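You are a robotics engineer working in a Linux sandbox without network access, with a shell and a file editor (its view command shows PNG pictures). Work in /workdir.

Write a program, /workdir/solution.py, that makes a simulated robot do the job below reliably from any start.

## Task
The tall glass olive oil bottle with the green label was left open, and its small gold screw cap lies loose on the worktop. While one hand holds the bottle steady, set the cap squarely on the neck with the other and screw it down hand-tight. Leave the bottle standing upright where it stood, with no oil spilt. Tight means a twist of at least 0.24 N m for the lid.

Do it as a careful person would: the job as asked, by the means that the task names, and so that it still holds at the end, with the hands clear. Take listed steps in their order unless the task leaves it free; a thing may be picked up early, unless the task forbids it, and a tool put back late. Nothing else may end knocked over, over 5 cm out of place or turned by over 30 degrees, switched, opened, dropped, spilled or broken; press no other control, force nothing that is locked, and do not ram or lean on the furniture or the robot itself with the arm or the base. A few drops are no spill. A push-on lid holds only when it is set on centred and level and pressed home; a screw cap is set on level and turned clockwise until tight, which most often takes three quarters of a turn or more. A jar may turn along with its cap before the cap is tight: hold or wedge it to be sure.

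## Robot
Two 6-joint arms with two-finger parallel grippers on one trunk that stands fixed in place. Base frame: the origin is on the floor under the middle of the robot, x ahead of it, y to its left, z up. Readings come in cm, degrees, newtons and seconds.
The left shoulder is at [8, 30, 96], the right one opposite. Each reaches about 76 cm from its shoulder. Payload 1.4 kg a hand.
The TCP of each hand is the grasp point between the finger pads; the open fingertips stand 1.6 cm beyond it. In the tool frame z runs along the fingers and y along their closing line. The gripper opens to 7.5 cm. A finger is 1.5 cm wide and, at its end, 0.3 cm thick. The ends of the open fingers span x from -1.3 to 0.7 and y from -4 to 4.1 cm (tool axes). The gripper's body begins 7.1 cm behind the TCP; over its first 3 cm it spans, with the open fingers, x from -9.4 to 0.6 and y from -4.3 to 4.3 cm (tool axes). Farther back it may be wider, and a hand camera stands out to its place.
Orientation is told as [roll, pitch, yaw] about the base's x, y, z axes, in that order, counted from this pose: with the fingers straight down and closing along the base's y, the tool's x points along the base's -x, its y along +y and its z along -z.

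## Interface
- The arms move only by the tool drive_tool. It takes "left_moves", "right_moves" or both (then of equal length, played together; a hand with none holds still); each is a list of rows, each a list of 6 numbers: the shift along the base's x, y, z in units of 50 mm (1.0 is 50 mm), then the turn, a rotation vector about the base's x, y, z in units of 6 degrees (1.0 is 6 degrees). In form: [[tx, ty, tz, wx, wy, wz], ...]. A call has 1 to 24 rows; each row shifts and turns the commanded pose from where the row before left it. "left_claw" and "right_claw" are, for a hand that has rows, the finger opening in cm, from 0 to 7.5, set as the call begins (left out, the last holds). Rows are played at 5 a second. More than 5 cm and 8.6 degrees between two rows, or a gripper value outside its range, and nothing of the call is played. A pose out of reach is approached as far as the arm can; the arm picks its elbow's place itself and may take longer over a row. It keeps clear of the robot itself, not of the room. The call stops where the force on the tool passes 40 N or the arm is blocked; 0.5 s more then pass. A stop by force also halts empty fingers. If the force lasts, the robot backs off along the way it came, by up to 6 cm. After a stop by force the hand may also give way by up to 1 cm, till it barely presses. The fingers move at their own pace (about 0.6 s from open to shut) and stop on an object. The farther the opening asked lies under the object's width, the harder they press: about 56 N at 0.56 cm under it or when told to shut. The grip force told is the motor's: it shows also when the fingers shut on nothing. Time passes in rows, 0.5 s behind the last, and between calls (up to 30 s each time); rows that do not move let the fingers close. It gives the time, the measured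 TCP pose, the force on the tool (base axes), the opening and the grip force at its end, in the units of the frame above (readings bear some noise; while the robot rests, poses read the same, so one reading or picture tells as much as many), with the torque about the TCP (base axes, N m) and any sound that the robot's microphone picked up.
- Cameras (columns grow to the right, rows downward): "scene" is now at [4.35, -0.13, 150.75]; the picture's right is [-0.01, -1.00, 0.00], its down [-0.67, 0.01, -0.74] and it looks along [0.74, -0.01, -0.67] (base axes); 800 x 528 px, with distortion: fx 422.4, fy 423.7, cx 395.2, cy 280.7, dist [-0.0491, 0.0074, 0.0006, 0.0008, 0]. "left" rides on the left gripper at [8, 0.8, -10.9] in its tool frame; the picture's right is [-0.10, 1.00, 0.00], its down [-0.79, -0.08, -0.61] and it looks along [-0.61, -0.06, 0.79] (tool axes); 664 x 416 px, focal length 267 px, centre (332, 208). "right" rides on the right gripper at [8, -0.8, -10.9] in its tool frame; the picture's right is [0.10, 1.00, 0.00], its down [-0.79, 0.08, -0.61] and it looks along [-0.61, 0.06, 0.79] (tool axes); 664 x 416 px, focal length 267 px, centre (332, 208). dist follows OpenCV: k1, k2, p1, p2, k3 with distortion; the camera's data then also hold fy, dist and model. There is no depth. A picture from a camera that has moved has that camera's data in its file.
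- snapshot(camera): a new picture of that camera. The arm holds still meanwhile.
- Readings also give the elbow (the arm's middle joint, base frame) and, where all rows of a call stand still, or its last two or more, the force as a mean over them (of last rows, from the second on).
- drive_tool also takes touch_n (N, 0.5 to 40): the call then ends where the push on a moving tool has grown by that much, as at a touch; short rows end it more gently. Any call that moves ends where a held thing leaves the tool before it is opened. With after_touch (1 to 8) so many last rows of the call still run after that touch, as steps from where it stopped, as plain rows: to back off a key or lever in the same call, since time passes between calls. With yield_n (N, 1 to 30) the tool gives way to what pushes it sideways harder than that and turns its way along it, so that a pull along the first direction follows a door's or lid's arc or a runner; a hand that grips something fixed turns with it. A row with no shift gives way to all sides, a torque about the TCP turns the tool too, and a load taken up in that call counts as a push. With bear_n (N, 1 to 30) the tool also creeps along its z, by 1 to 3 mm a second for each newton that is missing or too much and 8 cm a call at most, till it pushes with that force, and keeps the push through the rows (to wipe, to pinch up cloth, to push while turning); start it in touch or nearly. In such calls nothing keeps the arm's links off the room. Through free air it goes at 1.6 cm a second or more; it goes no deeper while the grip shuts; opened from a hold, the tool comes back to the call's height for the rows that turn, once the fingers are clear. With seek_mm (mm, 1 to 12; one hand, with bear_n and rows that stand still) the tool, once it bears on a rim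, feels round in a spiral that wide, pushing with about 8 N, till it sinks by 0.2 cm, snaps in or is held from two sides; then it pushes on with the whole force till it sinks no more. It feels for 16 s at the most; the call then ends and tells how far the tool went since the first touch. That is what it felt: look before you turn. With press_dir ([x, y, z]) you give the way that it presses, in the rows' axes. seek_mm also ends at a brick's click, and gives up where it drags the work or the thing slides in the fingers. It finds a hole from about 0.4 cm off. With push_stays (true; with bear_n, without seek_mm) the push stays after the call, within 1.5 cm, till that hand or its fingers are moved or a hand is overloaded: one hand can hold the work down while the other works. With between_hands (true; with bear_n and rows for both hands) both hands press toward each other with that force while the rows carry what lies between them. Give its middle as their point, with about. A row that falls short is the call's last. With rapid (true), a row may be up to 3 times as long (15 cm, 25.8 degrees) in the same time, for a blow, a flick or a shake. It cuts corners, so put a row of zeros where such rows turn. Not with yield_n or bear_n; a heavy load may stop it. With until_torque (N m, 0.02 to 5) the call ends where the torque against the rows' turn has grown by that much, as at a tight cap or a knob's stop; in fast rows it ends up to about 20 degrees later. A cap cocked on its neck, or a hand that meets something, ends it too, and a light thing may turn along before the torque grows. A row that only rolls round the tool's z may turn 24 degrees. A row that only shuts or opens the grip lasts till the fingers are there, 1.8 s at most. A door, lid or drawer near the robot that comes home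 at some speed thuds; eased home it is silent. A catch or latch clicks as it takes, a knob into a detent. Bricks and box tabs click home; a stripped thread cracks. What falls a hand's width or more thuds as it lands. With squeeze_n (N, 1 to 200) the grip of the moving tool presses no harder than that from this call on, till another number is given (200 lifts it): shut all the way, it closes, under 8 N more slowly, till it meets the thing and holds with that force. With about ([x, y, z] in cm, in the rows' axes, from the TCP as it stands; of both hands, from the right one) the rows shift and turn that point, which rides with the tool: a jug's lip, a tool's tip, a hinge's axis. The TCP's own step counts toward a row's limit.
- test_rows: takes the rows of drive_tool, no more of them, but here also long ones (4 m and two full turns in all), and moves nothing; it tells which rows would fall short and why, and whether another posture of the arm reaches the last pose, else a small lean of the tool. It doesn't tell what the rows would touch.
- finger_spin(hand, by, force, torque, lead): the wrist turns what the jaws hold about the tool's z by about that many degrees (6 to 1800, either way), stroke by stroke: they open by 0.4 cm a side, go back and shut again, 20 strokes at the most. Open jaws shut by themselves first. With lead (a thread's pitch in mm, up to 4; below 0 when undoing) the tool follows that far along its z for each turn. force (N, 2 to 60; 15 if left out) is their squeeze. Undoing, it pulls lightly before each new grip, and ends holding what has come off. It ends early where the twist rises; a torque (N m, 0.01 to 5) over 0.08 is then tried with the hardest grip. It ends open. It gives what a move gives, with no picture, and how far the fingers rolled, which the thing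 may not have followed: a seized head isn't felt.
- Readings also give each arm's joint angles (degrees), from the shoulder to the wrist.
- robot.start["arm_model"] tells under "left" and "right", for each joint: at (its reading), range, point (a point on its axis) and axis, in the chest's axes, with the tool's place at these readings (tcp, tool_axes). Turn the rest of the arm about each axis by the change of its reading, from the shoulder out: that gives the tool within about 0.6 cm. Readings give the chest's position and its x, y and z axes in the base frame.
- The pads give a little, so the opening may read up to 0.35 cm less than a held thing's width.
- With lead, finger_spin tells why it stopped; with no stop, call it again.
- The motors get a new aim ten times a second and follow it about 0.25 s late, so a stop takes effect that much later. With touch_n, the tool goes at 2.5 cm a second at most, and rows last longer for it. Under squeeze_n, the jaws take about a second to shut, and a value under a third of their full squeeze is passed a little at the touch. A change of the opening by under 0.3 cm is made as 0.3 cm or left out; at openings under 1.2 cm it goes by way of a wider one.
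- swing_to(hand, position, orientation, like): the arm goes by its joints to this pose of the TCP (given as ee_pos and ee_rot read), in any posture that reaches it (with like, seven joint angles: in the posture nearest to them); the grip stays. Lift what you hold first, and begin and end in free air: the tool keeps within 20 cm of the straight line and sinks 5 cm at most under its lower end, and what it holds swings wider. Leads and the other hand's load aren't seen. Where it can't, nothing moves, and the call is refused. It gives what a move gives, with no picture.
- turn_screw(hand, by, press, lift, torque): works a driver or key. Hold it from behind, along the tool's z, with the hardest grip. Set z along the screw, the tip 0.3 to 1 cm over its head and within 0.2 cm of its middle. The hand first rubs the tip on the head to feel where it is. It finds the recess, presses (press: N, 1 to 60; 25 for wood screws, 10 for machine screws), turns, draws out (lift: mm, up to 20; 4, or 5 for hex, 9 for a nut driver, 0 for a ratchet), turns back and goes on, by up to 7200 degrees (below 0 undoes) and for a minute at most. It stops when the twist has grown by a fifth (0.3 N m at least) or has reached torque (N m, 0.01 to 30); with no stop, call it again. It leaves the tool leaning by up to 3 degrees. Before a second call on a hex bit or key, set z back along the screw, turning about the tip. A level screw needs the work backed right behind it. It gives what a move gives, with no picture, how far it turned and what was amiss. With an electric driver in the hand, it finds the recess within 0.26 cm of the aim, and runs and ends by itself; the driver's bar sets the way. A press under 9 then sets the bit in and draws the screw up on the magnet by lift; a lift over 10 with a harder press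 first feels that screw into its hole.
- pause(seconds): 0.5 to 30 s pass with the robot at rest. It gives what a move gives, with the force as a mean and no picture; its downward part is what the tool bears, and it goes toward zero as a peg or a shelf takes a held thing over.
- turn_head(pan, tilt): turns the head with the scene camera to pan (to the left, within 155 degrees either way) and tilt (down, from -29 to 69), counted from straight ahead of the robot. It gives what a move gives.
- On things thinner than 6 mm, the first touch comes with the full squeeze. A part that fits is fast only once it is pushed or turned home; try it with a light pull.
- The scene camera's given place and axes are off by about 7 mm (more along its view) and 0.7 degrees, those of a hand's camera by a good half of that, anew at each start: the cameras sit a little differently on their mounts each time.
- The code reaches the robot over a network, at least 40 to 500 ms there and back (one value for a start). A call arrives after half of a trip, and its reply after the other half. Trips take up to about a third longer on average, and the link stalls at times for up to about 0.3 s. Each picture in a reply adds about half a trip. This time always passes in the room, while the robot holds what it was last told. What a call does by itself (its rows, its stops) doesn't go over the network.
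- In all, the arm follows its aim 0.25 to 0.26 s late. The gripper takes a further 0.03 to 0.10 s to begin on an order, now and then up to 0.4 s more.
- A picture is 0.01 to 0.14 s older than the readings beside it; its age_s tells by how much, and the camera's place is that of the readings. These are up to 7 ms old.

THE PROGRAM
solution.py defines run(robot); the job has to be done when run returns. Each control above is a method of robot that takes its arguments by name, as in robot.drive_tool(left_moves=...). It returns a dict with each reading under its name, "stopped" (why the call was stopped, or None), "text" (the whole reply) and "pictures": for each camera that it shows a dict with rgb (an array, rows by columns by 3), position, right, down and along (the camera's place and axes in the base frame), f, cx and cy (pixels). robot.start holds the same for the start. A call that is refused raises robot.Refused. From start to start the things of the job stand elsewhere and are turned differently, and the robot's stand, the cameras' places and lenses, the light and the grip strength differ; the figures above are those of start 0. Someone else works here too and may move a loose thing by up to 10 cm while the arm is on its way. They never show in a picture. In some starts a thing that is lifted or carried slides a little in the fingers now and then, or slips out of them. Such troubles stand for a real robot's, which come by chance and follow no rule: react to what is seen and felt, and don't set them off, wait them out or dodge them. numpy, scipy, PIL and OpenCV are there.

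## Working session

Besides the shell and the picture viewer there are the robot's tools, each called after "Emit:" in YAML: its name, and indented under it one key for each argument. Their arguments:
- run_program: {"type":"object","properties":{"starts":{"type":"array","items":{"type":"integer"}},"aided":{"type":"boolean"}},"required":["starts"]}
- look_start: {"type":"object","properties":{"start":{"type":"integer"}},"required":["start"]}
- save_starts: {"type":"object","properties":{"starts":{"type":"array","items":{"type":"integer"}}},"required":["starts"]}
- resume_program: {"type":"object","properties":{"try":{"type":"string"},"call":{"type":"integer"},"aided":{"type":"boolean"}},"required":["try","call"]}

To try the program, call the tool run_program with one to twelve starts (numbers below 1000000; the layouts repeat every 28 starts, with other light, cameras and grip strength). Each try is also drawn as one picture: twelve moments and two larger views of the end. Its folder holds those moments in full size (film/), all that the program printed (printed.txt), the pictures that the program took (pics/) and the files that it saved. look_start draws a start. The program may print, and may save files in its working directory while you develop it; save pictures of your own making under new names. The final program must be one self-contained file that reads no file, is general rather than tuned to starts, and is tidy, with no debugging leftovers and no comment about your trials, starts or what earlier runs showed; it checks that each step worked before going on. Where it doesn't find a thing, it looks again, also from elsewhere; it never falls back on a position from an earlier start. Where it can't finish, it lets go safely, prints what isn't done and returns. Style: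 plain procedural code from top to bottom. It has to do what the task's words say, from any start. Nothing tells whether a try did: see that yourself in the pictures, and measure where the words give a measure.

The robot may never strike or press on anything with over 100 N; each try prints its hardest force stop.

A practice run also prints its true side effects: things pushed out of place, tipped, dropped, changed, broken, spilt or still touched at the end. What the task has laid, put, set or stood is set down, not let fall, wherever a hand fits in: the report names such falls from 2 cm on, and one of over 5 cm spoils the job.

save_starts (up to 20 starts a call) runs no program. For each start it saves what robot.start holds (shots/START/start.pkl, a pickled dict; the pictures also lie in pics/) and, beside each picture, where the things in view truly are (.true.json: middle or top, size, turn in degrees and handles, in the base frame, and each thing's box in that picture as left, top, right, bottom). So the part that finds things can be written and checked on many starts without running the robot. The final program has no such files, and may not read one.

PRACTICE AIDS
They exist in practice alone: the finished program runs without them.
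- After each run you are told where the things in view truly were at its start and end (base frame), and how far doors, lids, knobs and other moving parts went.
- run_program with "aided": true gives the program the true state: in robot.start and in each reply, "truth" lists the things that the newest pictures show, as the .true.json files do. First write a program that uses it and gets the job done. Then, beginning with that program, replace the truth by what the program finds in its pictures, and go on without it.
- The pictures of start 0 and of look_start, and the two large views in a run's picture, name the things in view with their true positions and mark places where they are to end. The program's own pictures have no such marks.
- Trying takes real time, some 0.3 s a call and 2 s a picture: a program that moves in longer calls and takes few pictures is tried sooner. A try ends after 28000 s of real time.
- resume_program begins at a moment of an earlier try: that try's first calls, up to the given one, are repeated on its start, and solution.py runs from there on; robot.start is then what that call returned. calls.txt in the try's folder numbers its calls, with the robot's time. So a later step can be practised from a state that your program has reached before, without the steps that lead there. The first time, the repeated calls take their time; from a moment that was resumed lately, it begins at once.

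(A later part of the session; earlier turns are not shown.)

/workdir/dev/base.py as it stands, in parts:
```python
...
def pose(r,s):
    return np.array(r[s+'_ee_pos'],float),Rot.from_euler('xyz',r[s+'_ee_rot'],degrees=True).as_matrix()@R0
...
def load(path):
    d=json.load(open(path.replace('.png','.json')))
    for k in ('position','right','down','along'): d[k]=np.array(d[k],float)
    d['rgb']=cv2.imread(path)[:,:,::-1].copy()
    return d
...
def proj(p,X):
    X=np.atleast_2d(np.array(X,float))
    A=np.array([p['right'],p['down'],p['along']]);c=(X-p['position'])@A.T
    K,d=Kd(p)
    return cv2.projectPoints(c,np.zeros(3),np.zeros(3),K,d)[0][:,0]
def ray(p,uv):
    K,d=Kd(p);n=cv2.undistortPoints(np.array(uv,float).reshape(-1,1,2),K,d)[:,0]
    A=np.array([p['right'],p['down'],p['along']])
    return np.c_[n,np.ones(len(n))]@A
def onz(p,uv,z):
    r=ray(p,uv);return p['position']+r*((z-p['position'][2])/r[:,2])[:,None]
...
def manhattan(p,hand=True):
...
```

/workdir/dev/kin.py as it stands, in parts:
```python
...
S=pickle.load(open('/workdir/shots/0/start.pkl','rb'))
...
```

Emit:
run_program:
  starts: [0,11,17,2]
  aided: true

```text
start 0: the program ran to its end; ended at 60 s after 59 calls; force stops 0; side effects: none; picture: runs/005_start0/film.png
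truly, at the start (base frame, cm): olive oil bottle middle [67.0, 10.0, 105.4], turned -90.0 degrees; oven temperature dial middle [60.2, 63.0, 81.8], turned to 0.0 degrees (shut 0.0, open 260.0); lid middle [70.0, -4.0, 92.0], turned -90.0 degrees; crockery cupboard door middle [64.4, -27.2, 51.4], turned to 0.0 degrees (shut 0.0, open 108.0)
truly, at the end (base frame, cm): olive oil bottle middle [67.0, 10.0, 105.4], turned -90.0 degrees; lid middle [72.3, -2.6, 92.0], turned -9.0 degrees; cooking spray can middle [96.5, 32.5, 100.1], turned -90.0 degrees; measuring jug middle [102.0, -8.0, 98.2], turned -70.0 degrees
truly, parts that move: oven temperature dial turns from 0 (shut) to 260 (open) degrees: 0 at the start, 0 to 0 on the way, 0 at the end; crockery cupboard door turns from 0 (shut) to 108 (open) degrees: 0 at the start, 0 to 0 on the way, 0 at the end; top tool unit drawer slides from 0 (shut) to 475 (open) mm: 0 at the start, 0 to 0 on the way, 0 at the end; kitchen scale tare button slides from 0 (shut) to 2 (open) mm: -0 at the start, -0 to -0 on the way, -0 at the end; second tool unit drawer slides from 0 (shut) to 475 (open) mm: 0 at the start, 0 to 0 on the way, 0 at the end; spray button slides from 0 (shut) to 3 (open) mm: -0 at the start, -0 to -0 on the way, -0 at the end
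0, 10.0, 105.4], -90.0, 0, '') ('lid', [72.3, -2.6, 92.0], -9.0, 0, '')
p r t30.3 p 60.35 -5.73 125.69 a 48.5 1.1 -0.0 e -4.65 -1.73 3.69 | -0.3 1.1 -0.0 F -8 -3 -7 T 0.04 -0.01 -0.03 w 0.0 32.2  
   truth ('olive', [67.0, 10.0, 105.4], -90.0, 0, '') ('lid', [72.3, -2.6, 92.0], -9.0, 0, '')
p r t32.2 p 50.74 -5.79 125.52 a 28.0 20.6 -0.3 e -4.26 -1.79 3.52 | 0.1 0.6 -0.3 F -2 -1 -2 T 0.00 -0.15 0.05 w 0.0 31.7  
   truth ('olive', [67.0, 10.0, 105.4], -90.0, 0, '') ('lid', [72.3, -2.6, 92.0], -9.0, 0, '')
p r t34.0 p 50.67 -5.62 124.94 a 28.6 21.9 24.6 e -4.33 -1.62 2.94 | 0.7 1.9 -0.4 F 9 3 10 T -0.08 0.09 0.04 w 0.0 31.7  
   truth ('olive', [67.0, 10.0, 105.4], -90.0, 0, '') ('lid', [72.3, -2.6, 92.0], -9.0, 0, '')
p r t36.8 p 50.79 -5.83 124.97 a 27.6 21.8 -24.9 e -4.21 -1.83 2.97 | -0.3 1.8 0.1 F 5 3 6 T 0.04 0.09 0.07 w 0.0 31.5  
   truth ('olive', [67.0, 10.0, 105.4], -90.0, 0, '') ('lid', [72.3, -2.6, 92.0], -9.0, 0, '')
p r t39.3 p 50.56 -15.74 115.44 a 17.6 41.1 -0.7 e -4.44 -1.74 3.44 | -0.4 1.1 -0.7 F -8 -1 -8 T -0.01 -0.09 0.00 w 0.0 31.9  
   truth ('olive', [67.0, 10.0, 105.4], -90.0, 0, '') ('lid', [72.3, -2.6, 92.0], -9.0, 0, '')
p r t42.0 p 53.37 -6.15 129.78 a 26.5 -8.6 0.3 e -4.63 -2.15 3.78 | -0.1 1.4 0.3 F -2 -1 -1 T 0.02 0.02 -0.03 w 0.0 32.0  
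   truth ('olive', [67.0, 10.0, 105.4], -90.0, 0, '') ('lid', [72.3, -2.6, 92.0], -9.0, 0, '')
away r t45.0 p 37.87 -29.72 113.90 a -0.1 20.4 0.3 e -4.13 -1.72 3.90 | -0.1 0.4 0.3 F 2 2 3 T 0.01 -0.07 -0.07 w 0.0 31.9  
l l t46.2 p 53.70 14.58 106.64 a -18.1 19.5 0.0 e 0.00 0.22 0.64 | 0.1 -0.5 0.0 F -0 -0 4 T 0.04 0.10 0.07 w 7.49 0.1  
l l t47.9 p 57.14 10.55 102.72 a -3.3 4.7 -0.1 e 0.12 0.00 0.72 | -0.2 -0.3 -0.1 F -1 2 3 T 0.11 0.12 -0.09 w 7.49 0.0  
l l t49.8 p 55.84 13.59 115.27 a -17.9 6.0 -0.1 e 0.24 -0.15 -0.73 | 0.2 1.0 -0.1 F -1 -0 -3 T -0.04 -0.12 0.05 w 7.49 0.0  
l l t51.4 p 59.23 12.57 122.33 a -18.2 -0.3 -0.1 e -0.17 0.08 0.33 | -0.0 -0.3 -0.1 F 1 -1 2 T 0.07 0.10 0.04 w 7.49 0.1  
l l t52.8 p 65.77 10.30 124.56 a -18.3 -6.0 0.0 e -0.28 -0.01 0.56 | -0.1 -1.0 0.0 F -11 3 -6 T 0.01 -0.05 -0.07 w 7.49 0.0  
l l t54.7 p 65.83 10.05 124.58 a 6.8 -5.5 -0.6 e -0.18 0.17 0.58 | -0.0 -0.5 -0.6 F -10 6 -6 T -0.10 0.00 -0.11 w 7.49 0.0  
l l t57.5 p 66.04 10.56 124.46 a -42.9 -5.6 0.5 e -0.23 -0.12 0.46 | 0.2 -0.6 0.5 F -13 2 -7 T -0.03 -0.14 0.07 w 7.49 0.0  
l l t59.3 p 66.50 10.25 123.32 a -18.4 -4.2 -0.1 e 0.45 -0.06 -0.68 | -0.2 0.8 -0.1 F 12 -2 6 T -0.03 0.11 -0.07 w 7.49 0.1

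start 11: the program ran to its end; ended at 72 s after 59 calls; force stops 0; side effects: oil/cap is still touched; picture: runs/005_start11/film.png
truly, at the start (base frame, cm): olive oil bottle middle [62.0, 5.0, 105.4], turned -90.0 degrees; oven temperature dial middle [55.2, 58.0, 81.8], turned to 0.0 degrees (shut 0.0, open 260.0); lid middle [65.0, -9.0, 92.0], turned -90.0 degrees; top tool unit drawer middle [79.2, 19.9, 78.6], slid to 0.0 (shut 0.0, open 47.5); crockery cupboard door middle [59.4, -32.2, 51.4], turned to 0.0 degrees (shut 0.0, open 108.0)
truly, at the end (base frame, cm): olive oil bottle middle [62.0, 5.0, 105.4], turned -90.0 degrees; lid middle [40.4, -27.7, 109.2], turned -109.0 degrees; cooking spray can middle [91.5, 27.5, 100.1], turned -90.0 degrees
truly, parts that move: oven temperature dial turns from 0 (shut) to 260 (open) degrees: 0 at the start, 0 to 0 on the way, 0 at the end; top tool unit drawer slides from 0 (shut) to 475 (open) mm: 0 at the start, 0 to 0 on the way, 0 at the end; crockery cupboard door turns from 0 (shut) to 108 (open) degrees: 0 at the start, 0 to 0 on the way, 0 at the end; kitchen scale tare button slides from 0 (shut) to 2 (open) mm: -0 at the start, -0 to -0 on the way, -0 at the end; second tool unit drawer slides from 0 (shut) to 475 (open) mm: 0 at the start, 0 to 0 on the way, 0 at the end; spray button slides from 0 (shut) to 3 (open) mm: -0 at the start, -0 to -0 on the way, -0 at the end
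0.0, 0, '') ('lid', [59.1, -8.7, 120.1], -83.0, 29, '')
p r t36.3 p 59.84 -8.88 122.19 a 46.2 0.1 -0.2 e -0.16 0.12 0.19 | -0.1 0.1 -0.2 F -7 -1 -6 T 0.02 -0.07 -0.05 w 2.95 27.8  
   truth ('olive', [62.0, 5.0, 105.4], -90.0, 0, '') ('lid', [58.9, -9.3, 120.8], -58.0, 30, '')
p r t38.7 p 50.61 -8.90 121.09 a 25.4 20.8 -0.2 e 0.61 0.10 -0.91 | -0.1 0.8 -0.2 F 5 1 -0 T 0.03 -0.10 0.08 w 2.95 26.4  
   truth ('olive', [62.0, 5.0, 105.4], -90.0, 0, '') ('lid', [48.9, -9.4, 120.1], -84.0, 10, '')
p r t41.0 p 50.16 -8.90 121.58 a 25.5 20.7 24.6 e 0.16 0.10 -0.42 | -0.1 0.7 -0.4 F -1 2 0 T -0.08 0.01 -0.03 w 2.95 26.6  
   truth ('olive', [62.0, 5.0, 105.4], -90.0, 0, '') ('lid', [48.3, -8.8, 120.8], -96.0, 27, '')
p r t44.2 p 50.19 -9.03 121.52 a 25.5 20.6 -24.7 e 0.19 -0.03 -0.48 | 0.0 0.6 0.3 F -1 -1 -1 T 0.05 0.00 0.03 w 2.95 26.0  
   truth ('olive', [62.0, 5.0, 105.4], -90.0, 0, '') ('lid', [48.7, -10.0, 120.5], -75.0, 22, '')
p r t46.9 p 49.99 -18.88 112.71 a 13.6 38.9 -0.6 e -0.01 0.12 0.71 | -0.5 -1.1 -0.6 F -4 -0 -2 T -0.06 -0.09 -0.03 w 2.95 26.3  
   truth ('olive', [62.0, 5.0, 105.4], -90.0, 0, '') ('lid', [48.0, -19.1, 112.4], -96.0, 8, '')
p r t50.0 p 52.65 -9.40 126.62 a 23.8 -10.7 0.3 e -0.35 -0.40 0.62 | -0.3 -0.7 0.3 F -1 -0 3 T -0.05 0.12 -0.01 w 2.95 26.0  
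   truth ('olive', [62.0, 5.0, 105.4], -90.0, 0, '') ('lid', [51.6, -9.6, 125.0], -80.0, 41, '')
away r t53.4 p 42.19 -27.82 110.22 a -0.1 19.8 0.0 e 0.19 0.18 0.22 | -0.1 -0.2 0.0 F 2 1 1 T -0.02 -0.14 -0.06 w 2.95 26.4  
l l t54.9 p 49.24 10.51 106.59 a -24.0 19.3 -0.2 e 0.02 -0.20 0.59 | 0.0 -0.7 -0.2 F 0 0 3 T 0.03 0.10 -0.10 w 7.49 0.0  
l l t57.1 p 52.16 6.55 102.70 a -9.0 4.4 -0.4 e 0.04 -0.02 0.70 | 0.0 -0.6 -0.4 F -0 1 2 T 0.07 0.08 -0.07 w 7.49 0.0  
l l t59.4 p 51.34 9.76 115.27 a -23.8 5.7 -0.4 e 0.30 -0.13 -0.73 | 0.2 0.7 -0.4 F -1 -1 -3 T -0.05 -0.08 0.04 w 7.49 0.1  
l l t61.3 p 54.55 8.40 122.02 a -24.0 -0.5 -0.1 e -0.14 0.14 0.02 | 0.1 -0.5 -0.1 F -7 2 -6 T -0.01 -0.03 0.06 w 7.49 0.1  
l l t63.3 p 60.75 5.63 124.40 a -24.0 -5.4 -0.1 e -0.34 0.22 0.40 | 0.1 -0.4 -0.1 F -3 -0 1 T 0.07 0.09 0.04 w 7.49 0.1  
l l t65.6 p 60.86 5.10 124.18 a 0.7 -5.4 -0.5 e -0.14 0.12 0.18 | -0.2 -0.4 -0.5 F -6 4 -5 T -0.03 -0.01 -0.07 w 7.49 0.0  
l l t68.8 p 61.21 5.68 124.26 a -49.0 -5.5 0.3 e -0.13 -0.08 0.26 | 0.0 -0.5 0.3 F -8 3 -5 T -0.01 -0.05 0.08 w 7.49 0.0  
l l t71.1 p 61.50 5.26 123.40 a -24.3 -4.2 -0.4 e 0.41 -0.15 -0.60 | -0.2 0.8 -0.4 F 4 -1 2 T -0.02 -0.03 -0.03 w 7.49 0.0

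start 17: the program ran to its end; ended at 63 s after 59 calls; force stops 0; side effects: none; picture: runs/005_start17/film.png
truly, at the start (base frame, cm): olive oil bottle middle [62.0, 0.0, 105.4], turned -90.0 degrees; oven temperature dial middle [55.2, 53.0, 81.8], turned to 0.0 degrees (shut 0.0, open 260.0); lid middle [65.0, -14.0, 92.0], turned -90.0 degrees; crockery cupboard door middle [59.4, -37.2, 51.4], turned to 0.0 degrees (shut 0.0, open 108.0); top tool unit drawer middle [79.2, 14.9, 78.6], slid to 0.0 (shut 0.0, open 47.5)
truly, at the end (base frame, cm): olive oil bottle middle [62.0, 0.0, 105.4], turned -90.0 degrees; lid middle [64.9, -14.3, 92.0], turned -93.0 degrees
truly, parts that move: oven temperature dial turns from 0 (shut) to 260 (open) degrees: 0 at the start, 0 to 0 on the way, 0 at the end; crockery cupboard door turns from 0 (shut) to 108 (open) degrees: 0 at the start, 0 to 0 on the way, 0 at the end; top tool unit drawer slides from 0 (shut) to 475 (open) mm: 0 at the start, 0 to 0 on the way, 0 at the end; kitchen scale tare button slides from 0 (shut) to 2 (open) mm: -0 at the start, -0 to -0 on the way, -0 at the end; second tool unit drawer slides from 0 (shut) to 475 (open) mm: 0 at the start, 0 to 0 on the way, 0 at the end; spray button slides from 0 (shut) to 3 (open) mm: -0 at the start, -0 to -0 on the way, -0 at the end
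uth ('olive', [62.0, 0.0, 105.4], -90.0, 0, '') ('lid', [64.9, -14.3, 92.0], -93.0, 0, '')
p r t32.3 p 59.80 -14.03 120.24 a 41.3 0.3 -0.2 e -0.20 -0.03 -1.76 | -0.2 0.3 -0.2 F -5 -1 -4 T -0.02 -0.07 -0.03 w 0.0 21.8  
   truth ('olive', [62.0, 0.0, 105.4], -90.0, 0, '') ('lid', [64.9, -14.3, 92.0], -93.0, 0, '')
p r t34.5 p 50.38 -14.14 119.48 a 19.9 21.3 -0.3 e 0.38 -0.14 -2.52 | -0.0 1.3 -0.3 F -3 -2 -4 T 0.06 -0.11 0.03 w 0.0 22.0  
   truth ('olive', [62.0, 0.0, 105.4], -90.0, 0, '') ('lid', [64.9, -14.3, 92.0], -93.0, 0, '')
p r t36.5 p 50.26 -13.97 119.88 a 20.1 20.8 24.5 e 0.26 0.03 -2.12 | 0.1 0.8 -0.5 F 7 3 7 T -0.11 0.07 -0.01 w 0.0 21.9  
   truth ('olive', [62.0, 0.0, 105.4], -90.0, 0, '') ('lid', [64.9, -14.3, 92.0], -93.0, 0, '')
p r t39.3 p 50.30 -14.09 119.89 a 19.7 20.8 -24.6 e 0.30 -0.09 -2.11 | -0.3 0.8 0.4 F 3 2 4 T 0.02 0.12 0.04 w 0.0 21.2  
   truth ('olive', [62.0, 0.0, 105.4], -90.0, 0, '') ('lid', [64.9, -14.3, 92.0], -93.0, 0, '')
p r t41.8 p 50.06 -24.09 110.39 a 7.6 39.7 -0.7 e 0.06 -0.09 -1.61 | -0.2 -0.3 -0.7 F 2 0 2 T -0.07 0.03 0.00 w 0.0 21.5  
   truth ('olive', [62.0, 0.0, 105.4], -90.0, 0, '') ('lid', [64.9, -14.3, 92.0], -93.0, 0, '')
p r t44.6 p 52.80 -14.28 124.63 a 18.7 -9.7 0.2 e -0.20 -0.28 -1.37 | -0.1 0.3 0.2 F 1 -0 4 T 0.03 0.14 -0.03 w 0.0 21.2  
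   truth ('olive', [62.0, 0.0, 105.4], -90.0, 0, '') ('lid', [64.9, -14.3, 92.0], -93.0, 0, '')
away r t47.3 p 42.18 -27.95 108.45 a 0.4 20.1 0.1 e 0.18 0.05 -1.55 | 0.4 0.1 0.1 F 4 1 2 T 0.03 0.01 -0.02 w 0.0 21.3  
l l t48.6 p 49.52 6.94 106.82 a -27.5 19.6 -0.1 e -0.14 0.33 0.82 | 0.7 -0.4 -0.1 F -1 1 2 T 0.01 0.10 -0.02 w 7.5 0.1  
l l t50.5 p 52.21 2.70 102.88 a -12.9 4.4 -0.5 e -0.05 0.42 0.88 | 0.3 -0.6 -0.5 F 0 0 2 T 0.10 0.13 -0.09 w 7.5 0.1  
l l t52.7 p 51.33 6.00 115.45 a -27.6 5.9 -0.5 e -0.09 0.33 -0.55 | 0.6 0.9 -0.5 F -2 -0 -5 T -0.13 -0.07 0.10 w 7.5 0.1  
l l t54.3 p 54.64 4.29 122.51 a -27.6 -0.3 -0.4 e -0.31 0.51 0.51 | 0.6 -0.3 -0.4 F -6 3 -2 T 0.00 0.07 0.01 w 7.5 0.1  
l l t55.9 p 60.62 0.91 124.73 a -28.0 -5.8 -0.4 e -0.50 0.44 0.73 | 0.2 -0.8 -0.4 F -0 1 1 T 0.00 0.14 -0.09 w 7.5 0.1  
l l t58.0 p 60.75 0.62 124.78 a -2.9 -5.6 -1.0 e -0.25 0.56 0.78 | 0.2 -0.6 -1.0 F -6 6 -4 T -0.09 -0.01 -0.05 w 7.5 0.0  
l l t60.9 p 60.99 1.01 124.71 a -52.6 -5.7 0.2 e -0.41 0.21 0.71 | 0.6 -0.7 0.2 F 0 0 -1 T 0.02 -0.04 0.04 w 7.5 0.1  
l l t63.1 p 61.28 0.67 123.53 a -28.1 -4.2 -0.5 e 0.16 0.20 -0.47 | 0.1 0.8 -0.5 F 7 -4 4 T -0.01 0.07 -0.07 w 7.5 0.1

start 2: the program ran to its end; ended at 53 s after 59 calls; force stops 0; side effects: oil/cap is still touched; picture: runs/005_start2/film.png
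truly, at the start (base frame, cm): olive oil bottle middle [57.0, 10.0, 105.4], turned -90.0 degrees; lid middle [60.0, -4.0, 92.0], turned -90.0 degrees; top tool unit drawer middle [74.2, 24.9, 78.6], slid to 0.0 (shut 0.0, open 47.5); crockery cupboard door middle [54.4, -27.2, 51.4], turned to 0.0 degrees (shut 0.0, open 108.0); second tool unit drawer middle [74.2, 24.9, 64.1], slid to 0.0 (shut 0.0, open 47.5)
truly, at the end (base frame, cm): olive oil bottle middle [57.0, 10.0, 105.4], turned -90.0 degrees; lid middle [39.5, -27.9, 111.3], turned -114.0 degrees; spray button middle [86.5, 32.5, 110.3], slid to -0.0 (shut 0.0, open 0.3); cooking spray can middle [86.5, 32.5, 100.1], turned -90.0 degrees
truly, parts that move: top tool unit drawer slides from 0 (shut) to 475 (open) mm: 0 at the start, 0 to 0 on the way, 0 at the end; crockery cupboard door turns from 0 (shut) to 108 (open) degrees: 0 at the start, 0 to 0 on the way, 0 at the end; second tool unit drawer slides from 0 (shut) to 475 (open) mm: 0 at the start, 0 to 0 on the way, 0 at the end; oven temperature dial turns from 0 (shut) to 260 (open) degrees: 0 at the start, 0 to 0 on the way, 0 at the end; kitchen scale tare button slides from 0 (shut) to 2 (open) mm: -0 at the start, -0 to -0 on the way, -0 at the end; spray button slides from 0 (shut) to 3 (open) mm: -0 at the start, -0 to -0 on the way, -0 at the end
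, 0, '') ('lid', [52.1, -3.8, 122.4], -83.0, 31, '')
p r t26.5 p 54.78 -4.02 122.00 a 52.6 -0.0 -0.0 e -0.22 -0.02 0.00 | -0.4 -0.0 -0.0 F -5 -2 -3 T 0.06 -0.07 -0.04 w 2.96 31.6  
   truth ('olive', [57.0, 10.0, 105.4], -90.0, 0, '') ('lid', [51.8, -4.8, 122.5], -58.0, 30, '')
p r t28.2 p 45.20 -3.79 121.30 a 33.9 20.8 -0.3 e 0.20 0.21 -0.70 | 0.2 0.8 -0.3 F -3 -3 -7 T 0.05 -0.09 0.12 w 2.96 31.2  
   truth ('olive', [57.0, 10.0, 105.4], -90.0, 0, '') ('lid', [42.3, -4.0, 122.3], -80.0, 10, '')
p r t29.9 p 45.08 -3.89 121.66 a 33.3 20.7 24.4 e 0.08 0.11 -0.34 | -0.4 0.7 -0.6 F 6 3 6 T -0.12 0.05 0.03 w 2.96 31.4  
   truth ('olive', [57.0, 10.0, 105.4], -90.0, 0, '') ('lid', [41.9, -3.7, 122.8], -90.0, 25, '')
p r t32.4 p 45.05 -3.93 121.89 a 34.0 20.3 -24.7 e 0.05 0.07 -0.11 | 0.3 0.3 0.3 F 1 1 1 T 0.09 0.01 -0.03 w 2.96 31.2  
   truth ('olive', [57.0, 10.0, 105.4], -90.0, 0, '') ('lid', [42.4, -4.5, 122.8], -74.0, 25, '')
p r t34.5 p 45.03 -13.92 112.42 a 21.7 39.2 -0.8 e 0.03 0.08 0.42 | -0.6 -0.8 -0.8 F 3 4 4 T -0.14 0.02 -0.01 w 2.96 31.4  
   truth ('olive', [57.0, 10.0, 105.4], -90.0, 0, '') ('lid', [42.5, -13.9, 113.5], -92.0, 9, '')
p r t37.0 p 47.80 -4.22 126.33 a 31.3 -10.0 0.5 e -0.20 -0.22 0.33 | -0.5 0.0 0.5 F -2 -3 -2 T 0.03 -0.02 -0.01 w 2.96 31.7  
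   truth ('olive', [57.0, 10.0, 105.4], -90.0, 0, '') ('lid', [44.6, -4.6, 126.9], -77.0, 41, '')
away r t39.7 p 42.12 -28.09 110.18 a -0.4 19.5 0.1 e 0.12 -0.09 0.18 | -0.4 -0.5 0.1 F 0 0 -2 T 0.01 -0.14 0.00 w 2.96 31.0  
l l t40.9 p 44.06 15.08 106.39 a -21.3 19.6 -0.1 e 0.09 -0.03 0.39 | 0.1 -0.4 -0.1 F 1 0 3 T -0.02 0.10 -0.02 w 7.49 0.1  
l l t42.4 p 47.22 11.11 102.45 a -6.4 4.7 -0.4 e 0.16 -0.01 0.45 | -0.0 -0.3 -0.4 F 1 1 2 T 0.04 0.09 -0.11 w 7.49 0.0  
l l t44.1 p 46.01 14.24 115.40 a -21.4 5.8 -0.4 e 0.18 -0.14 -0.60 | -0.0 0.8 -0.4 F -1 0 -4 T -0.08 -0.08 0.05 w 7.49 0.0  
l l t45.4 p 49.46 13.00 121.99 a -21.4 -0.3 -0.0 e -0.09 0.08 -0.01 | 0.0 -0.3 -0.0 F -4 1 -4 T 0.00 -0.09 0.03 w 7.49 0.0  
l l t46.7 p 55.81 10.47 123.86 a -21.4 -4.5 -0.0 e -0.26 0.10 -0.14 | 0.0 0.5 -0.0 F -7 2 -5 T 0.03 0.00 0.02 w 7.49 0.0  
l l t48.4 p 55.83 10.09 123.73 a 3.4 -4.5 0.2 e -0.17 0.15 -0.27 | -0.2 0.5 0.2 F -4 3 -3 T -0.03 0.08 -0.08 w 7.49 0.0  
l l t50.9 p 56.10 10.71 123.97 a -46.4 -4.8 0.3 e -0.21 -0.01 -0.03 | 0.0 0.2 0.3 F -6 1 -3 T 0.02 0.00 0.04 w 7.49 0.1  
l l t52.6 p 56.40 10.30 123.54 a -21.7 -4.5 -0.2 e 0.33 -0.07 -0.46 | -0.3 0.5 -0.2 F 4 -1 -0 T -0.06 -0.03 -0.08 w 7.49 0.0
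```

```bash
cd /workdir/runs; ls 005_start0; for s in 0 17 2; do sed -n 4,12p 005_start$s/printed.txt | cut -c1-250; done; python3 - <<'E'
import pickle,cv2,numpy as np
ims=[]
for s in (0,17,2):
    L=pickle.load(open(f'005_start{s}/log.pkl','rb'))
    P=[e for e in L if e['kind']=='pic']
    ims.append(np.hstack([P[i]['p']['rgb'][60:300,132:532] for i in (4,5,6,7,12)]))
cv2.imwrite('/tmp/a.png',np.vstack(ims)[:,:,::-1])
E
```

```text
calls.txt
film
film.png
log.pkl
pics
printed.txt
solution.py
fw r t4.9 p 56.96 -9.39 106.27 a 21.8 40.2 0.2 e -0.07 -0.12 0.27 | -0.3 0.2 0.2 F 4 1 4 T -0.01 0.10 -0.05 w 7.49 0.2  
near r t7.2 p 67.77 -4.75 97.91 a 21.9 35.7 0.2 e -4.44 -1.77 4.25 | -0.2 0.7 0.2 F -2 -1 1 T 0.03 -0.08 -0.04 w 7.49 0.0  
[70. -4. 92.] [75.92 -1.48 88.66] [72.2  -2.96 91.04]
over r t8.3 p 67.80 -4.86 95.48 a 21.8 34.6 0.1 e -4.40 -1.90 2.44 | -0.3 2.6 0.1 F 13 6 2 T -0.03 0.14 -0.08 w 7.49 0.1  
dn r t9.8 p 67.84 -4.75 93.07 a 21.9 33.8 0.1 e -4.36 -1.79 3.03 | -0.2 1.8 0.1 F 8 3 1 T 0.01 0.01 -0.01 w 7.49 0.0  
close r t14.2 p 67.69 -4.80 92.96 a 22.0 34.0 -0.0 e -4.51 -1.84 2.92 | -0.1 2.0 -0.0 F 2 0 0 T 0.01 -0.02 0.02 w 0.0 32.1  
   truth ('olive', [67.0, 10.0, 105.4], -90.0, 0, '') ('lid', [72.3, -2.6, 92.0], -9.0, 0, '')
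lift r t15.5 p 67.91 -4.72 100.56 a 22.0 32.0 0.0 e -4.29 -1.76 4.52 | -0.1 0.0 0.0 F -10 -5 -2 T 0.03 -0.16 -0.01 w 0.0 32.0  
   truth ('olive', [67.0, 10.0, 105.4], -90.0, 0, '') ('lid', [72.3, -2.6, 92.0], -9.0, 0, '')
fw r t4.9 p 51.41 -18.00 106.08 a 14.6 40.1 -0.1 e -0.08 -0.34 0.08 | -0.6 0.1 -0.1 F -4 -1 -1 T 0.00 0.01 -0.03 w 7.5 0.1  
near r t7.5 p 64.83 -13.95 99.89 a 14.9 34.5 -0.3 e 0.00 -0.30 0.51 | -0.3 -0.5 -0.3 F -5 -2 -2 T -0.02 0.01 0.03 w 7.5 0.1  
[ 65. -14.  92.] [ 68.69 -12.6   94.38] [ 66.57 -12.91  93.85]
over r t8.9 p 66.68 -13.09 97.06 a 15.1 31.0 -0.2 e 0.11 -0.18 1.21 | -0.0 -1.0 -0.2 F -0 -0 2 T -0.02 0.12 0.04 w 7.5 0.1  
dn r t10.5 p 66.99 -12.99 94.55 a 15.2 30.4 -0.1 e 0.42 -0.08 1.70 | -0.0 -1.6 -0.1 F 0 -0 3 T -0.04 -0.03 0.09 w 7.5 0.1  
close r t14.4 p 66.98 -12.89 94.38 a 15.4 30.3 0.2 e 0.41 0.02 1.53 | 0.3 -1.7 0.2 F -1 -0 3 T -0.05 0.17 0.05 w 2.55 27.5  
   truth ('olive', [62.0, 0.0, 105.4], -90.0, 0, '') ('lid', [65.0, -14.2, 92.1], -96.0, 2, '')
lift r t16.3 p 66.74 -13.07 97.05 a 15.2 32.1 0.0 e 0.17 -0.16 -1.80 | 0.0 0.1 0.0 F 7 1 2 T -0.07 0.03 0.00 w 0.0 22.1  stopped in row 2 (right hand): the held thing left the tool; the commanded pose is now the measured one stopped in row 2 (right h
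   truth ('olive', [62.0, 0.0, 105.4], -90.0, 0, '') ('lid', [64.9, -14.3, 92.0], -93.0, 0, '')
fw r t4.2 p 47.26 -10.38 106.10 a 25.2 40.1 0.1 e -0.13 -0.31 0.10 | -0.5 0.1 0.1 F -3 -2 -2 T 0.00 0.03 -0.05 w 7.49 0.1  
near r t6.5 p 58.78 -5.69 93.01 a 25.4 35.5 0.1 e -0.48 -0.00 0.06 | -0.3 0.5 0.1 F -6 -2 -0 T -0.03 0.08 -0.04 w 7.49 0.0  
[60. -4. 92.] [62.86 -3.95 87.95] [62.32 -3.89 90.5 ]
over r t7.6 p 61.91 -4.04 92.57 a 25.6 32.5 -0.1 e -0.41 -0.15 0.07 | -0.1 0.5 -0.1 F -6 -4 1 T -0.01 0.10 0.00 w 7.49 0.1  
dn r t8.9 p 62.53 -3.80 91.06 a 25.5 30.9 -0.1 e 0.21 0.09 1.56 | -0.2 -1.1 -0.1 F -0 -0 4 T -0.13 0.26 -0.06 w 7.49 0.1  
close r t12.0 p 62.59 -3.89 90.96 a 24.8 30.6 -0.2 e 0.27 0.00 1.46 | -0.9 -1.4 -0.2 F -3 -2 3 T -0.11 0.15 -0.17 w 2.96 30.8  
   truth ('olive', [57.0, 10.0, 105.4], -90.0, 0, '') ('lid', [60.1, -4.3, 92.0], -90.0, 0, '')
lift r t13.1 p 62.26 -4.08 93.96 a 25.3 33.6 -0.1 e -0.06 -0.19 -1.54 | -0.4 1.6 -0.1 F -2 -1 -3 T 0.05 -0.05 -0.04 w 2.96 31.3  
   truth ('olive', [57.0, 10.0, 105.4], -90.0, 0, '') ('lid', [59.7, -4.3, 95.0], -89.0, 3, '')
```

View /tmp/a.png

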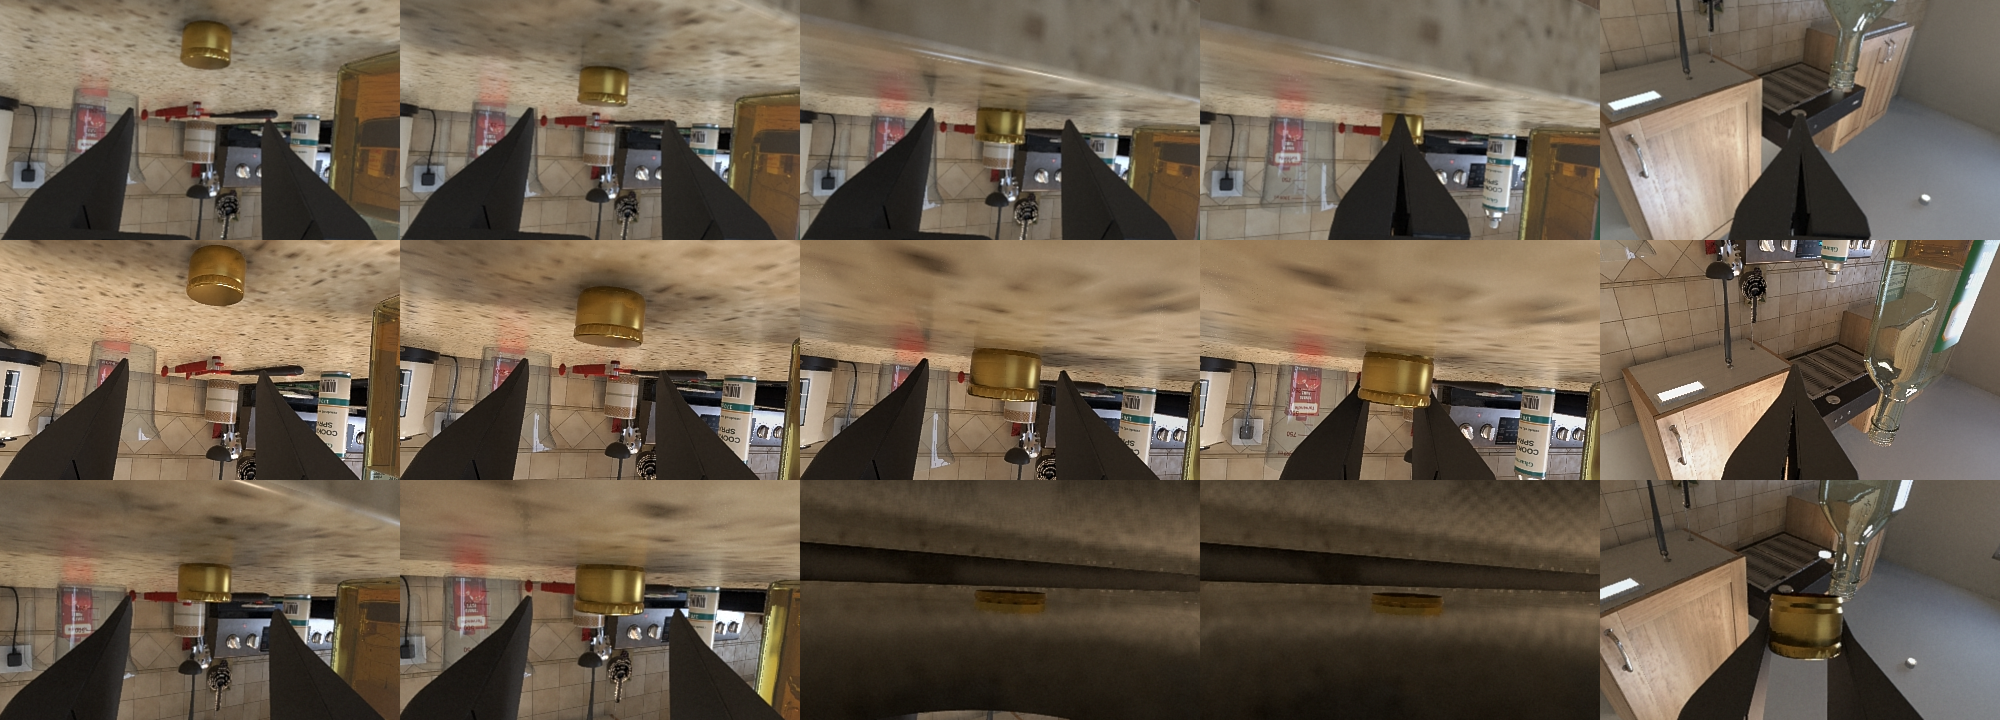

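```bash
cd /workdir/dev; cat > an1.py <<'E'
from base import *
from scipy.optimize import least_squares
import sys
IDX=[0,1,3,4,5,6]
def chain(m,q):
    R=np.eye(3);t=np.array([0,0,96.]);P=[];Ax=[]
    for j,i in enumerate(IDX):
        a=np.array(m['axis'][i]);a=a/np.linalg.norm(a);p=np.array(m['point'][i])
        P.append(R@p+t);Ax.append(R@a)
        Ri=Rot.from_rotvec(a*np.radians(q[j]-m['at'][i])).as_matrix()
        t=t+R@(p-Ri@p);R=R@Ri
    return R@np.array(m['tcp'])+t,R@np.array(m['tool_axes']).T,np.array(P),np.array(Ax)
def grav(m,q):
    p,R,P,Ax=chain(m,q)
    C=[(P[1]+P[2])/2,(P[2]+P[3])/2,P[4],P[5]+R[:,2]*2];M=[1.3,1.0,0.6,0.9];first=[1,2,3,5]
    return np.array([sum(np.cross((c-P[j])/100,[0,0,-9.81*w])@Ax[j] for c,w,f in zip(C,M,first) if f>=j) for j in range(6)])
if __name__=='__main__':
  for st in (11,2,0,17):
    L=pickle.load(open(f'../runs/005_start{st}/log.pkl','rb'));S=L[0]['r']
    for side in ('right','left'):
        m=S['arm_model'][side];obs=[];mx=0
        for e in L:
            if e['kind']!='pic' or e['cam']!=side: continue
            q=np.array(e['r'][side+'_joint angles'])[IDX];p,R=pose(e['r'],side);pf,Rf,_,_=chain(m,q);mx=max(mx,np.linalg.norm(p-pf))
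            Rc,sd,_=manhattan(e['p'])
            lid=np.array(e['T']['lid']['centre']) if side=='right' and 'lid' in e['T'] and e['T']['lid']['centre'][2]>94 else None
            if sd.max()<0.6: obs.append((q,p,R,Rc,sd,lid))
        for usek in (0,1):
            def res(x,pr=True):
                out=[];rr=[];rp=[]
                for q,p,R,Rc,sd,lid in obs:
                    d=x[:6]+usek*x[12:18]*grav(m,q)
                    p0,R0_,_,_=chain(m,q);p1,R1,_,_=chain(m,q+d)
                    D=R1@R0_.T;Rt=D@R;pt=p+p1-p0
                    er=Rot.from_matrix(Rt@Rot.from_rotvec(x[6:9],degrees=True).as_matrix()@R.T@Rc.T).as_rotvec(degrees=True)
                    out+=list(er/np.hypot(sd,.1));rr.append(er)
                    if lid is not None: ep=pt+Rt@x[9:12]-lid;out+=list(ep/0.07);rp.append(ep)
                if not pr: return np.array(rr),np.array(rp)
                return np.r_[out,x[:6]/3,x[6:9]/0.4,x[9:12]/2,x[12:18]/1]
            r=least_squares(res,np.zeros(18),loss='soft_l1');rr,rp=res(r.x,False)
            print(st,side,len(obs),'fk',round(mx,2),'d',r.x[:6],'cam',r.x[6:9],'cap',r.x[9:12],'k',r.x[12:18] if usek else '','rms',np.median(np.abs(rr),0)*1.48,rp.std(0) if len(rp) else '')
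E
python3 an1.py
```

```text
11 right 15 fk 0.08 d [ 0.12 -0.17 -0.37  1.48  0.89  3.18] cam [-0.06 -0.32  0.04] cap [ 1.31  0.07 -0.9 ] k  rms [0.1  0.27 0.28] [0.13 0.12 0.07]
11 right 15 fk 0.08 d [ 0.1  -0.77 -0.08  0.63  0.85  3.18] cam [-0.03 -0.31  0.03] cap [ 1.28  0.07 -0.84] k [-0.    0.05 -0.01  0.53 -0.04  0.  ] rms [0.12 0.15 0.27] [0.12 0.12 0.07]
11 left 10 fk 0.06 d [-0.24  0.77  0.77  0.77 -0.37 -5.08] cam [ 0.   -0.17  0.05] cap [0. 0. 0.] k  rms [0.03 0.35 0.18] 
11 left 10 fk 0.06 d [-0.18 -0.01 -0.01 -0.01 -0.37 -5.05] cam [-0.05 -0.16  0.05] cap [-0.  0. -0.] k [-0.    0.08  0.27  0.02 -0.04  0.  ] rms [0.08 0.25 0.18] 
2 right 17 fk 0.09 d [ 0.39 -3.4   3.39 -3.87 -0.92  2.46] cam [0.1  0.15 0.04] cap [ 1.22  0.34 -1.63] k  rms [0.16 0.16 0.37] [0.1  0.28 0.36]
2 right 17 fk 0.09 d [ 0.38 -4.92  4.76 -4.59 -1.05  2.44] cam [0.26 0.21 0.03] cap [ 1.15  0.29 -1.5 ] k [-0.    0.16 -0.15  0.3  -0.06  0.  ] rms [0.23 0.2  0.33] [0.11 0.29 0.16]
2 left 10 fk 0.08 d [-0.26  0.68  0.68  0.68  0.03 -2.62] cam [ 0.02 -0.07  0.03] cap [0. 0. 0.] k  rms [0.06 0.12 0.25] 
2 left 10 fk 0.08 d [-0.24  0.02  0.02  0.02  0.   -2.61] cam [-0.03 -0.1   0.03] cap [0. 0. 0.] k [-0.    0.02  0.27  0.16 -0.05  0.  ] rms [0.09 0.05 0.25] 
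0 right 20 fk 0.09 d [-0.4   0.16  0.16  0.16 -0.53 -0.28] cam [-0.23 -0.59 -0.  ] cap [0. 0. 0.] k  rms [0.11 0.33 0.28] 
0 right 20 fk 0.09 d [-0.41 -0.34 -0.34 -0.34 -0.57 -0.28] cam [-0.2  -0.59 -0.  ] cap [-0.  0.  0.] k [-0.    0.05  0.05  0.48 -0.07  0.  ] rms [0.11 0.19 0.28] 
0 left 10 fk 0.09 d [-0.74  1.3   1.3   1.3  -2.29  2.46] cam [ 0.03 -0.72 -0.03] cap [0. 0. 0.] k  rms [0.06 0.3  0.15] 
0 left 10 fk 0.09 d [-0.71  0.51  0.51  0.51 -2.31  2.49] cam [-0.02 -0.71 -0.03] cap [ 0. -0.  0.] k [0.   0.05 0.28 0.15 0.02 0.  ] rms [0.06 0.12 0.14] 
17 right 15 fk 0.08 d [-0.24  1.78  1.78  1.78 -0.66 -1.46] cam [ 0.07 -0.04 -0.02] cap [0. 0. 0.] k  rms [0.08 0.17 0.21] 
17 right 15 fk 0.08 d [-0.25  1.78  1.78  1.78 -0.69 -1.46] cam [ 0.09 -0.04 -0.02] cap [-0.  0. -0.] k [ 0.    0.01 -0.09  0.31 -0.02  0.  ] rms [0.08 0.1  0.21] 
17 left 10 fk 0.07 d [-0.37  1.17  1.17  1.17  0.52 -2.29] cam [-0.02 -0.22  0.03] cap [0. 0. 0.] k  rms [0.1  0.26 0.27] 
17 left 10 fk 0.07 d [-0.34 -0.11 -0.11 -0.11  0.48 -2.28] cam [-0.08 -0.31  0.03] cap [ 0. -0.  0.] k [-0.    0.05  0.6  -0.17  0.03  0.  ] rms [0.04 0.14 0.27] 
```

```bash
cd /workdir/dev; cat > an2.py <<'E'
from an1 import *
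def ikn(m,p,R,q):
    q=q.copy()
    for _ in range(30):
        P,RR,pts,Ax=chain(m,q);J=np.vstack([np.cross(Ax,P-pts).T,Ax.T*20])
        e=np.r_[p-P,20*Rot.from_matrix(R@RR.T).as_rotvec()]
        q+=np.degrees(np.linalg.solve(J.T@J+1e-3*np.eye(6),J.T@e))
    return q
rows=[]
for run,sides in (('005_start11',('left','right')),('005_start2',('left','right')),('005_start17',('left',)),('005_start0',('left',))):
    L=pickle.load(open(f'../runs/{run}/log.pkl','rb'));S=L[0]['r']
    for side in sides:
        m=S['arm_model'][side];prev=np.array(m['at'])[IDX];E=[];D=[]
        for e in L:
            if e['kind']!='move' or side not in e['sides']: continue
            q0=np.array(e['r'][side+'_joint angles'])[IDX];q=ikn(m,*pose(e['r'],side),q0);qc=ikn(m,*e['cmd'][side],q0)
            P,RR,pts,Ax=chain(m,q);J=np.vstack([np.cross(Ax,P-pts).T/100,Ax.T])
            tau=J.T@np.r_[e['r'][side+'_ft_force'],e['r'][side+'_wrist_torque']]
            if e['tag'] not in('dn','close','lift','over'): E.append(q-qc);D.append(qc-prev);rows.append(np.r_[q-qc,tau])
            prev=qc
        E=np.array(E);D=np.array(D)
        print(run,side,'start',np.array(m['at'])[IDX])
        print('  up  ',np.array([np.median(E[D[:,j]>3,j]) for j in range(6)]),np.array([E[D[:,j]>3,j].std() for j in range(6)]))
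        print('  down',np.array([np.median(E[D[:,j]<-3,j]) for j in range(6)]),np.array([E[D[:,j]<-3,j].std() for j in range(6)]))
rows=np.array(rows)
for j in range(6):
    k=np.polyfit(np.radians(rows[:,j]),rows[:,6+j],1);print(j,k,np.corrcoef(rows[:,j],rows[:,6+j])[0,1].round(2),rows[:,6+j].std().round(2))
L=pickle.load(open(f'../runs/005_start0/log.pkl','rb'))
for e in L:
    if e['kind']=='move' and e['tag']=='near': print([l for l in e['r']['text'].split('\n') if ':' not in l or len(l)>75],[k for k in e['r'] if not k.startswith(('left_','right_'))])
L=pickle.load(open(f'../runs/005_start17/log.pkl','rb'))
for e in L:
    if e['kind']=='move' and e['tag']=='lift': print(e['r']['stopped'])
E
python3 an2.py 2>&1 | grep -v -i warn
```

```text
005_start11 left start [-0.25 26.72 93.19 59.94 90.5  -0.26]
  up   [-0.12 -0.57 -0.52 -0.38 -0.36 -0.22] [0.13 0.23 0.18 0.4  0.22 0.25]
  down [0.1  0.62 0.72 0.32 0.26 0.41] [0.05 0.36 0.33 0.18 0.03 0.08]
005_start11 right start [ 0.29 26.68 93.4  59.74 90.29 -0.24]
  up   [-0.26 -0.57 -0.52 -0.32 -0.14 -0.34] [0.1  0.29 0.32 0.29 0.34 0.14]
  down [0.25 0.6  0.49 0.91 0.29 0.07] [0.11 0.66 0.27 0.36 0.08 0.14]
005_start2 left start [-0.28 26.56 93.23 59.91 90.43 -0.3 ]
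  up   [-0.18 -0.34 -0.54 -0.19 -0.29 -0.25] [0.06 0.2  0.15 0.13 0.14 0.19]
  down [0.09 0.6  0.43 0.51 0.08 0.24] [0.02 0.08 0.2  0.17 0.02 0.11]
005_start2 right start [-0.25 26.81 93.4  60.48 89.35 -0.28]
  up   [-0.13 -0.56 -0.31 -0.44 -0.17 -0.22] [0.13 0.13 0.2  0.25 0.3  0.08]
  down [0.28 0.46 0.68 0.62 0.66 0.22] [0.14 0.46 0.13 0.16 0.1  0.03]
005_start17 left start [-0.06 26.77 93.25 59.37 90.54 -0.23]
  up   [-0.33 -1.29 -0.22  0.31 -0.16  0.1 ] [0.05 0.21 0.32 0.26 0.07 0.1 ]
  down [-0.06  0.15  0.73  0.81  0.52  0.51] [0.15 0.35 0.39 0.26 0.18 0.15]
005_start0 left start [-0.24 26.61 93.15 59.65 90.41 -0.26]
  up   [-0.14 -0.52 -0.65  0.1  -0.27 -0.19] [0.11 0.12 0.21 0.18 0.11 0.02]
  down [ 0.23  0.86 -0.01  0.52  0.49  0.16] [0.04 0.23 0.37 0.23 0.05 0.09]
0 [63.91  0.  ] 0.43 0.56
1 [26.63  0.12] 0.37 0.86
2 [92.85  0.18] 0.64 1.46
3 [-29.03   0.25] -0.29 0.92
4 [-24.78   0.06] -0.41 0.35
5 [-1.7 -0. ] -0.08 0.09
['right hand out of reach, approached as far as the arm can: row 6 (row 6: the arm is stretched; short by 2.9 cm and 1.0 degrees)'] ['stopped', 'text', 'time', 'right hand out of reach, approached as far as the arm can', "right joints allow a turn about the tool's z of", 'chest position', 'chest axes', 'head pan, tilt', 'truth']
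stopped in row 2 (right hand): the held thing left the tool; the commanded pose is now the measured one
```

```bash
cd /workdir/dev; cat > an3.py <<'E'
from base import *
def fix(p,hand=True):
    R,sd,_=manhattan(p,hand);q=dict(p)
    for k in('right','down','along'): q[k]=R@p[k]
    return q
def quad(p,guess=None):
    L=np.log(p['rgb'].astype(np.float32)+8);gr=L[...,1]-L[...,0]
    m=(cv2.GaussianBlur(gr,(0,0),0.7)>0.25).astype(np.uint8)
    m=cv2.morphologyEx(m,cv2.MORPH_CLOSE,np.ones((3,3)))
    cs=cv2.findContours(m,cv2.RETR_EXTERNAL,cv2.CHAIN_APPROX_NONE)[0]
    c=max(cs,key=cv2.contourArea);return c[:,0]
if __name__=='__main__':
    acc=[];off=[]
    for i in range(40):
        p=fix(load(f'/workdir/shots/{i}/pics/000_scene.png'),False)
        if p['position'][2]>155: continue
        t={x['name']:x for x in json.load(open(f'/workdir/shots/{i}/pics/000_scene.true.json'))['things']}
        b=t['olive oil bottle']['centre']
        Y,Z=np.meshgrid(np.arange(6,-6,-.04),np.arange(112,88,-.04))
        uv=proj(p,np.c_[np.full(Y.size,b[0]-3.1),Y.ravel()+b[1],Z.ravel()]).reshape(Y.shape+(2,)).astype(np.float32)
        im=cv2.remap(p['rgb'],uv[...,0],uv[...,1],cv2.INTER_CUBIC)
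        L=np.log(im.astype(float)+8);gr=L[...,1]-L[...,0]
        col=gr[200:420].mean(0);ys=np.where(col>(col.max()+np.median(col[:30]))/2*0.7)[0]
        row=gr[:,ys[0]+8:ys[-1]-8].mean(1);zs=np.where(row>0.25)[0]
        row2=np.minimum(gr[:,ys[0]+2:ys[0]+8].mean(1),gr[:,ys[-1]-8:ys[-1]-2].mean(1));z2=np.where(row2>0.1)[0]
        off.append([6-ys[0]*.04,6-ys[-1]*.04,112-z2[0]*.04,112-zs[-1]*.04])
        c=t['lid']['centre'];L=np.log(p['rgb'].astype(float)+8);gb=L[...,1]-L[...,2];u=proj(p,c)[0].astype(int)
        w=np.clip(gb[u[1]-20:u[1]+21,u[0]-20:u[0]+21]-0.5,0,0.1);g=np.mgrid[-20:21,-20:21];ce=u+[(w*g[1]).sum()/w.sum(),(w*g[0]).sum()/w.sum()]
        off[-1]+=list(onz(p,ce,92)[0][:2]-c[:2])
    off=np.array(off);print(off.mean(0),off.std(0),len(off),(off[:,0]-off[:,1]).mean(),(off[:,2]-off[:,3]).mean())
    L=pickle.load(open('../runs/005_start0/log.pkl','rb'));P=[e for e in L if e['kind']=='pic' and e['cam']=='left']
    ims=[]
    for e in P[1:4]:
        p=fix(e['p']);c=quad(p);r=ray(p,c);X=r/r[:,:1]
        print('label in unit depth: y',np.percentile(X[:,1],[8,92]),'z',np.percentile(X[:,2],[4,96]),np.ptp(np.percentile(X[:,2],[4,96]))/np.ptp(np.percentile(X[:,1],[8,92])))
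        h=np.ptp(np.percentile(X[:,2],[4,96]));d=(off[:,2]-off[:,3]).mean()/h
        y0=np.percentile(X[:,1],[8,92]).mean()*d;z0=np.percentile(X[:,2],4)*d-off[:,3].mean()
        p['position']=np.array([-3.1-d,-y0,-z0]);print(p['position']+[67,10,0],e['p']['position'])
        v=-p['position'].copy();v[2]=0;v/=np.linalg.norm(v);s=np.cross([0,0,1],v)
        for plane in (0,1):
            Y,Z=np.meshgrid(np.arange(5,-5,-.03),np.arange(122,89,-.03))
            W=(np.c_[np.full(Y.size,-3.1),Y.ravel(),Z.ravel()] if plane==0 else Y.reshape(-1,1)*s+Z.reshape(-1,1)*[0,0,1])
            uv=proj(p,W).reshape(Y.shape+(2,)).astype(np.float32);im=cv2.remap(p['rgb'],uv[...,0],uv[...,1],cv2.INTER_CUBIC).copy()
            for z in range(90,122): 
                k=int((122-z)/.03);cv2.line(im,(0,k),(25,k),(255,0,255),1);cv2.putText(im,str(z),(26,k+4),0,.35,(255,0,255),1)
            for y in range(-4,5): cv2.line(im,(int((5-y)/.03),0),(int((5-y)/.03),20),(255,0,255),1)
            ims.append(im)
    cv2.imwrite('/tmp/a.png',np.hstack(ims[:4])[:,:,::-1])
E
python3 an3.py
```

```text
[  2.35  -2.5  107.72  94.72   0.05  -0.1 ] [0.39 0.39 0.66 0.8  0.74 0.38] 31 4.843870967741935 12.99483870967742
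label in unit depth: y [-0.49 -0.31] z [-0.52 -0.05] 2.684467966989512
[ 36.54  20.85 109.04] [ 35.24  21.31 109.56]
label in unit depth: y [-0.55 -0.31] z [-0.36  0.26] 2.665543593732101
[ 42.99  19.01 102.28] [ 41.58  19.27 102.79]
label in unit depth: y [-0.29  0.  ] z [-0.03  0.76] 2.6909257143965686
[47.45 12.35 95.23] [45.66 11.9  95.69]
```

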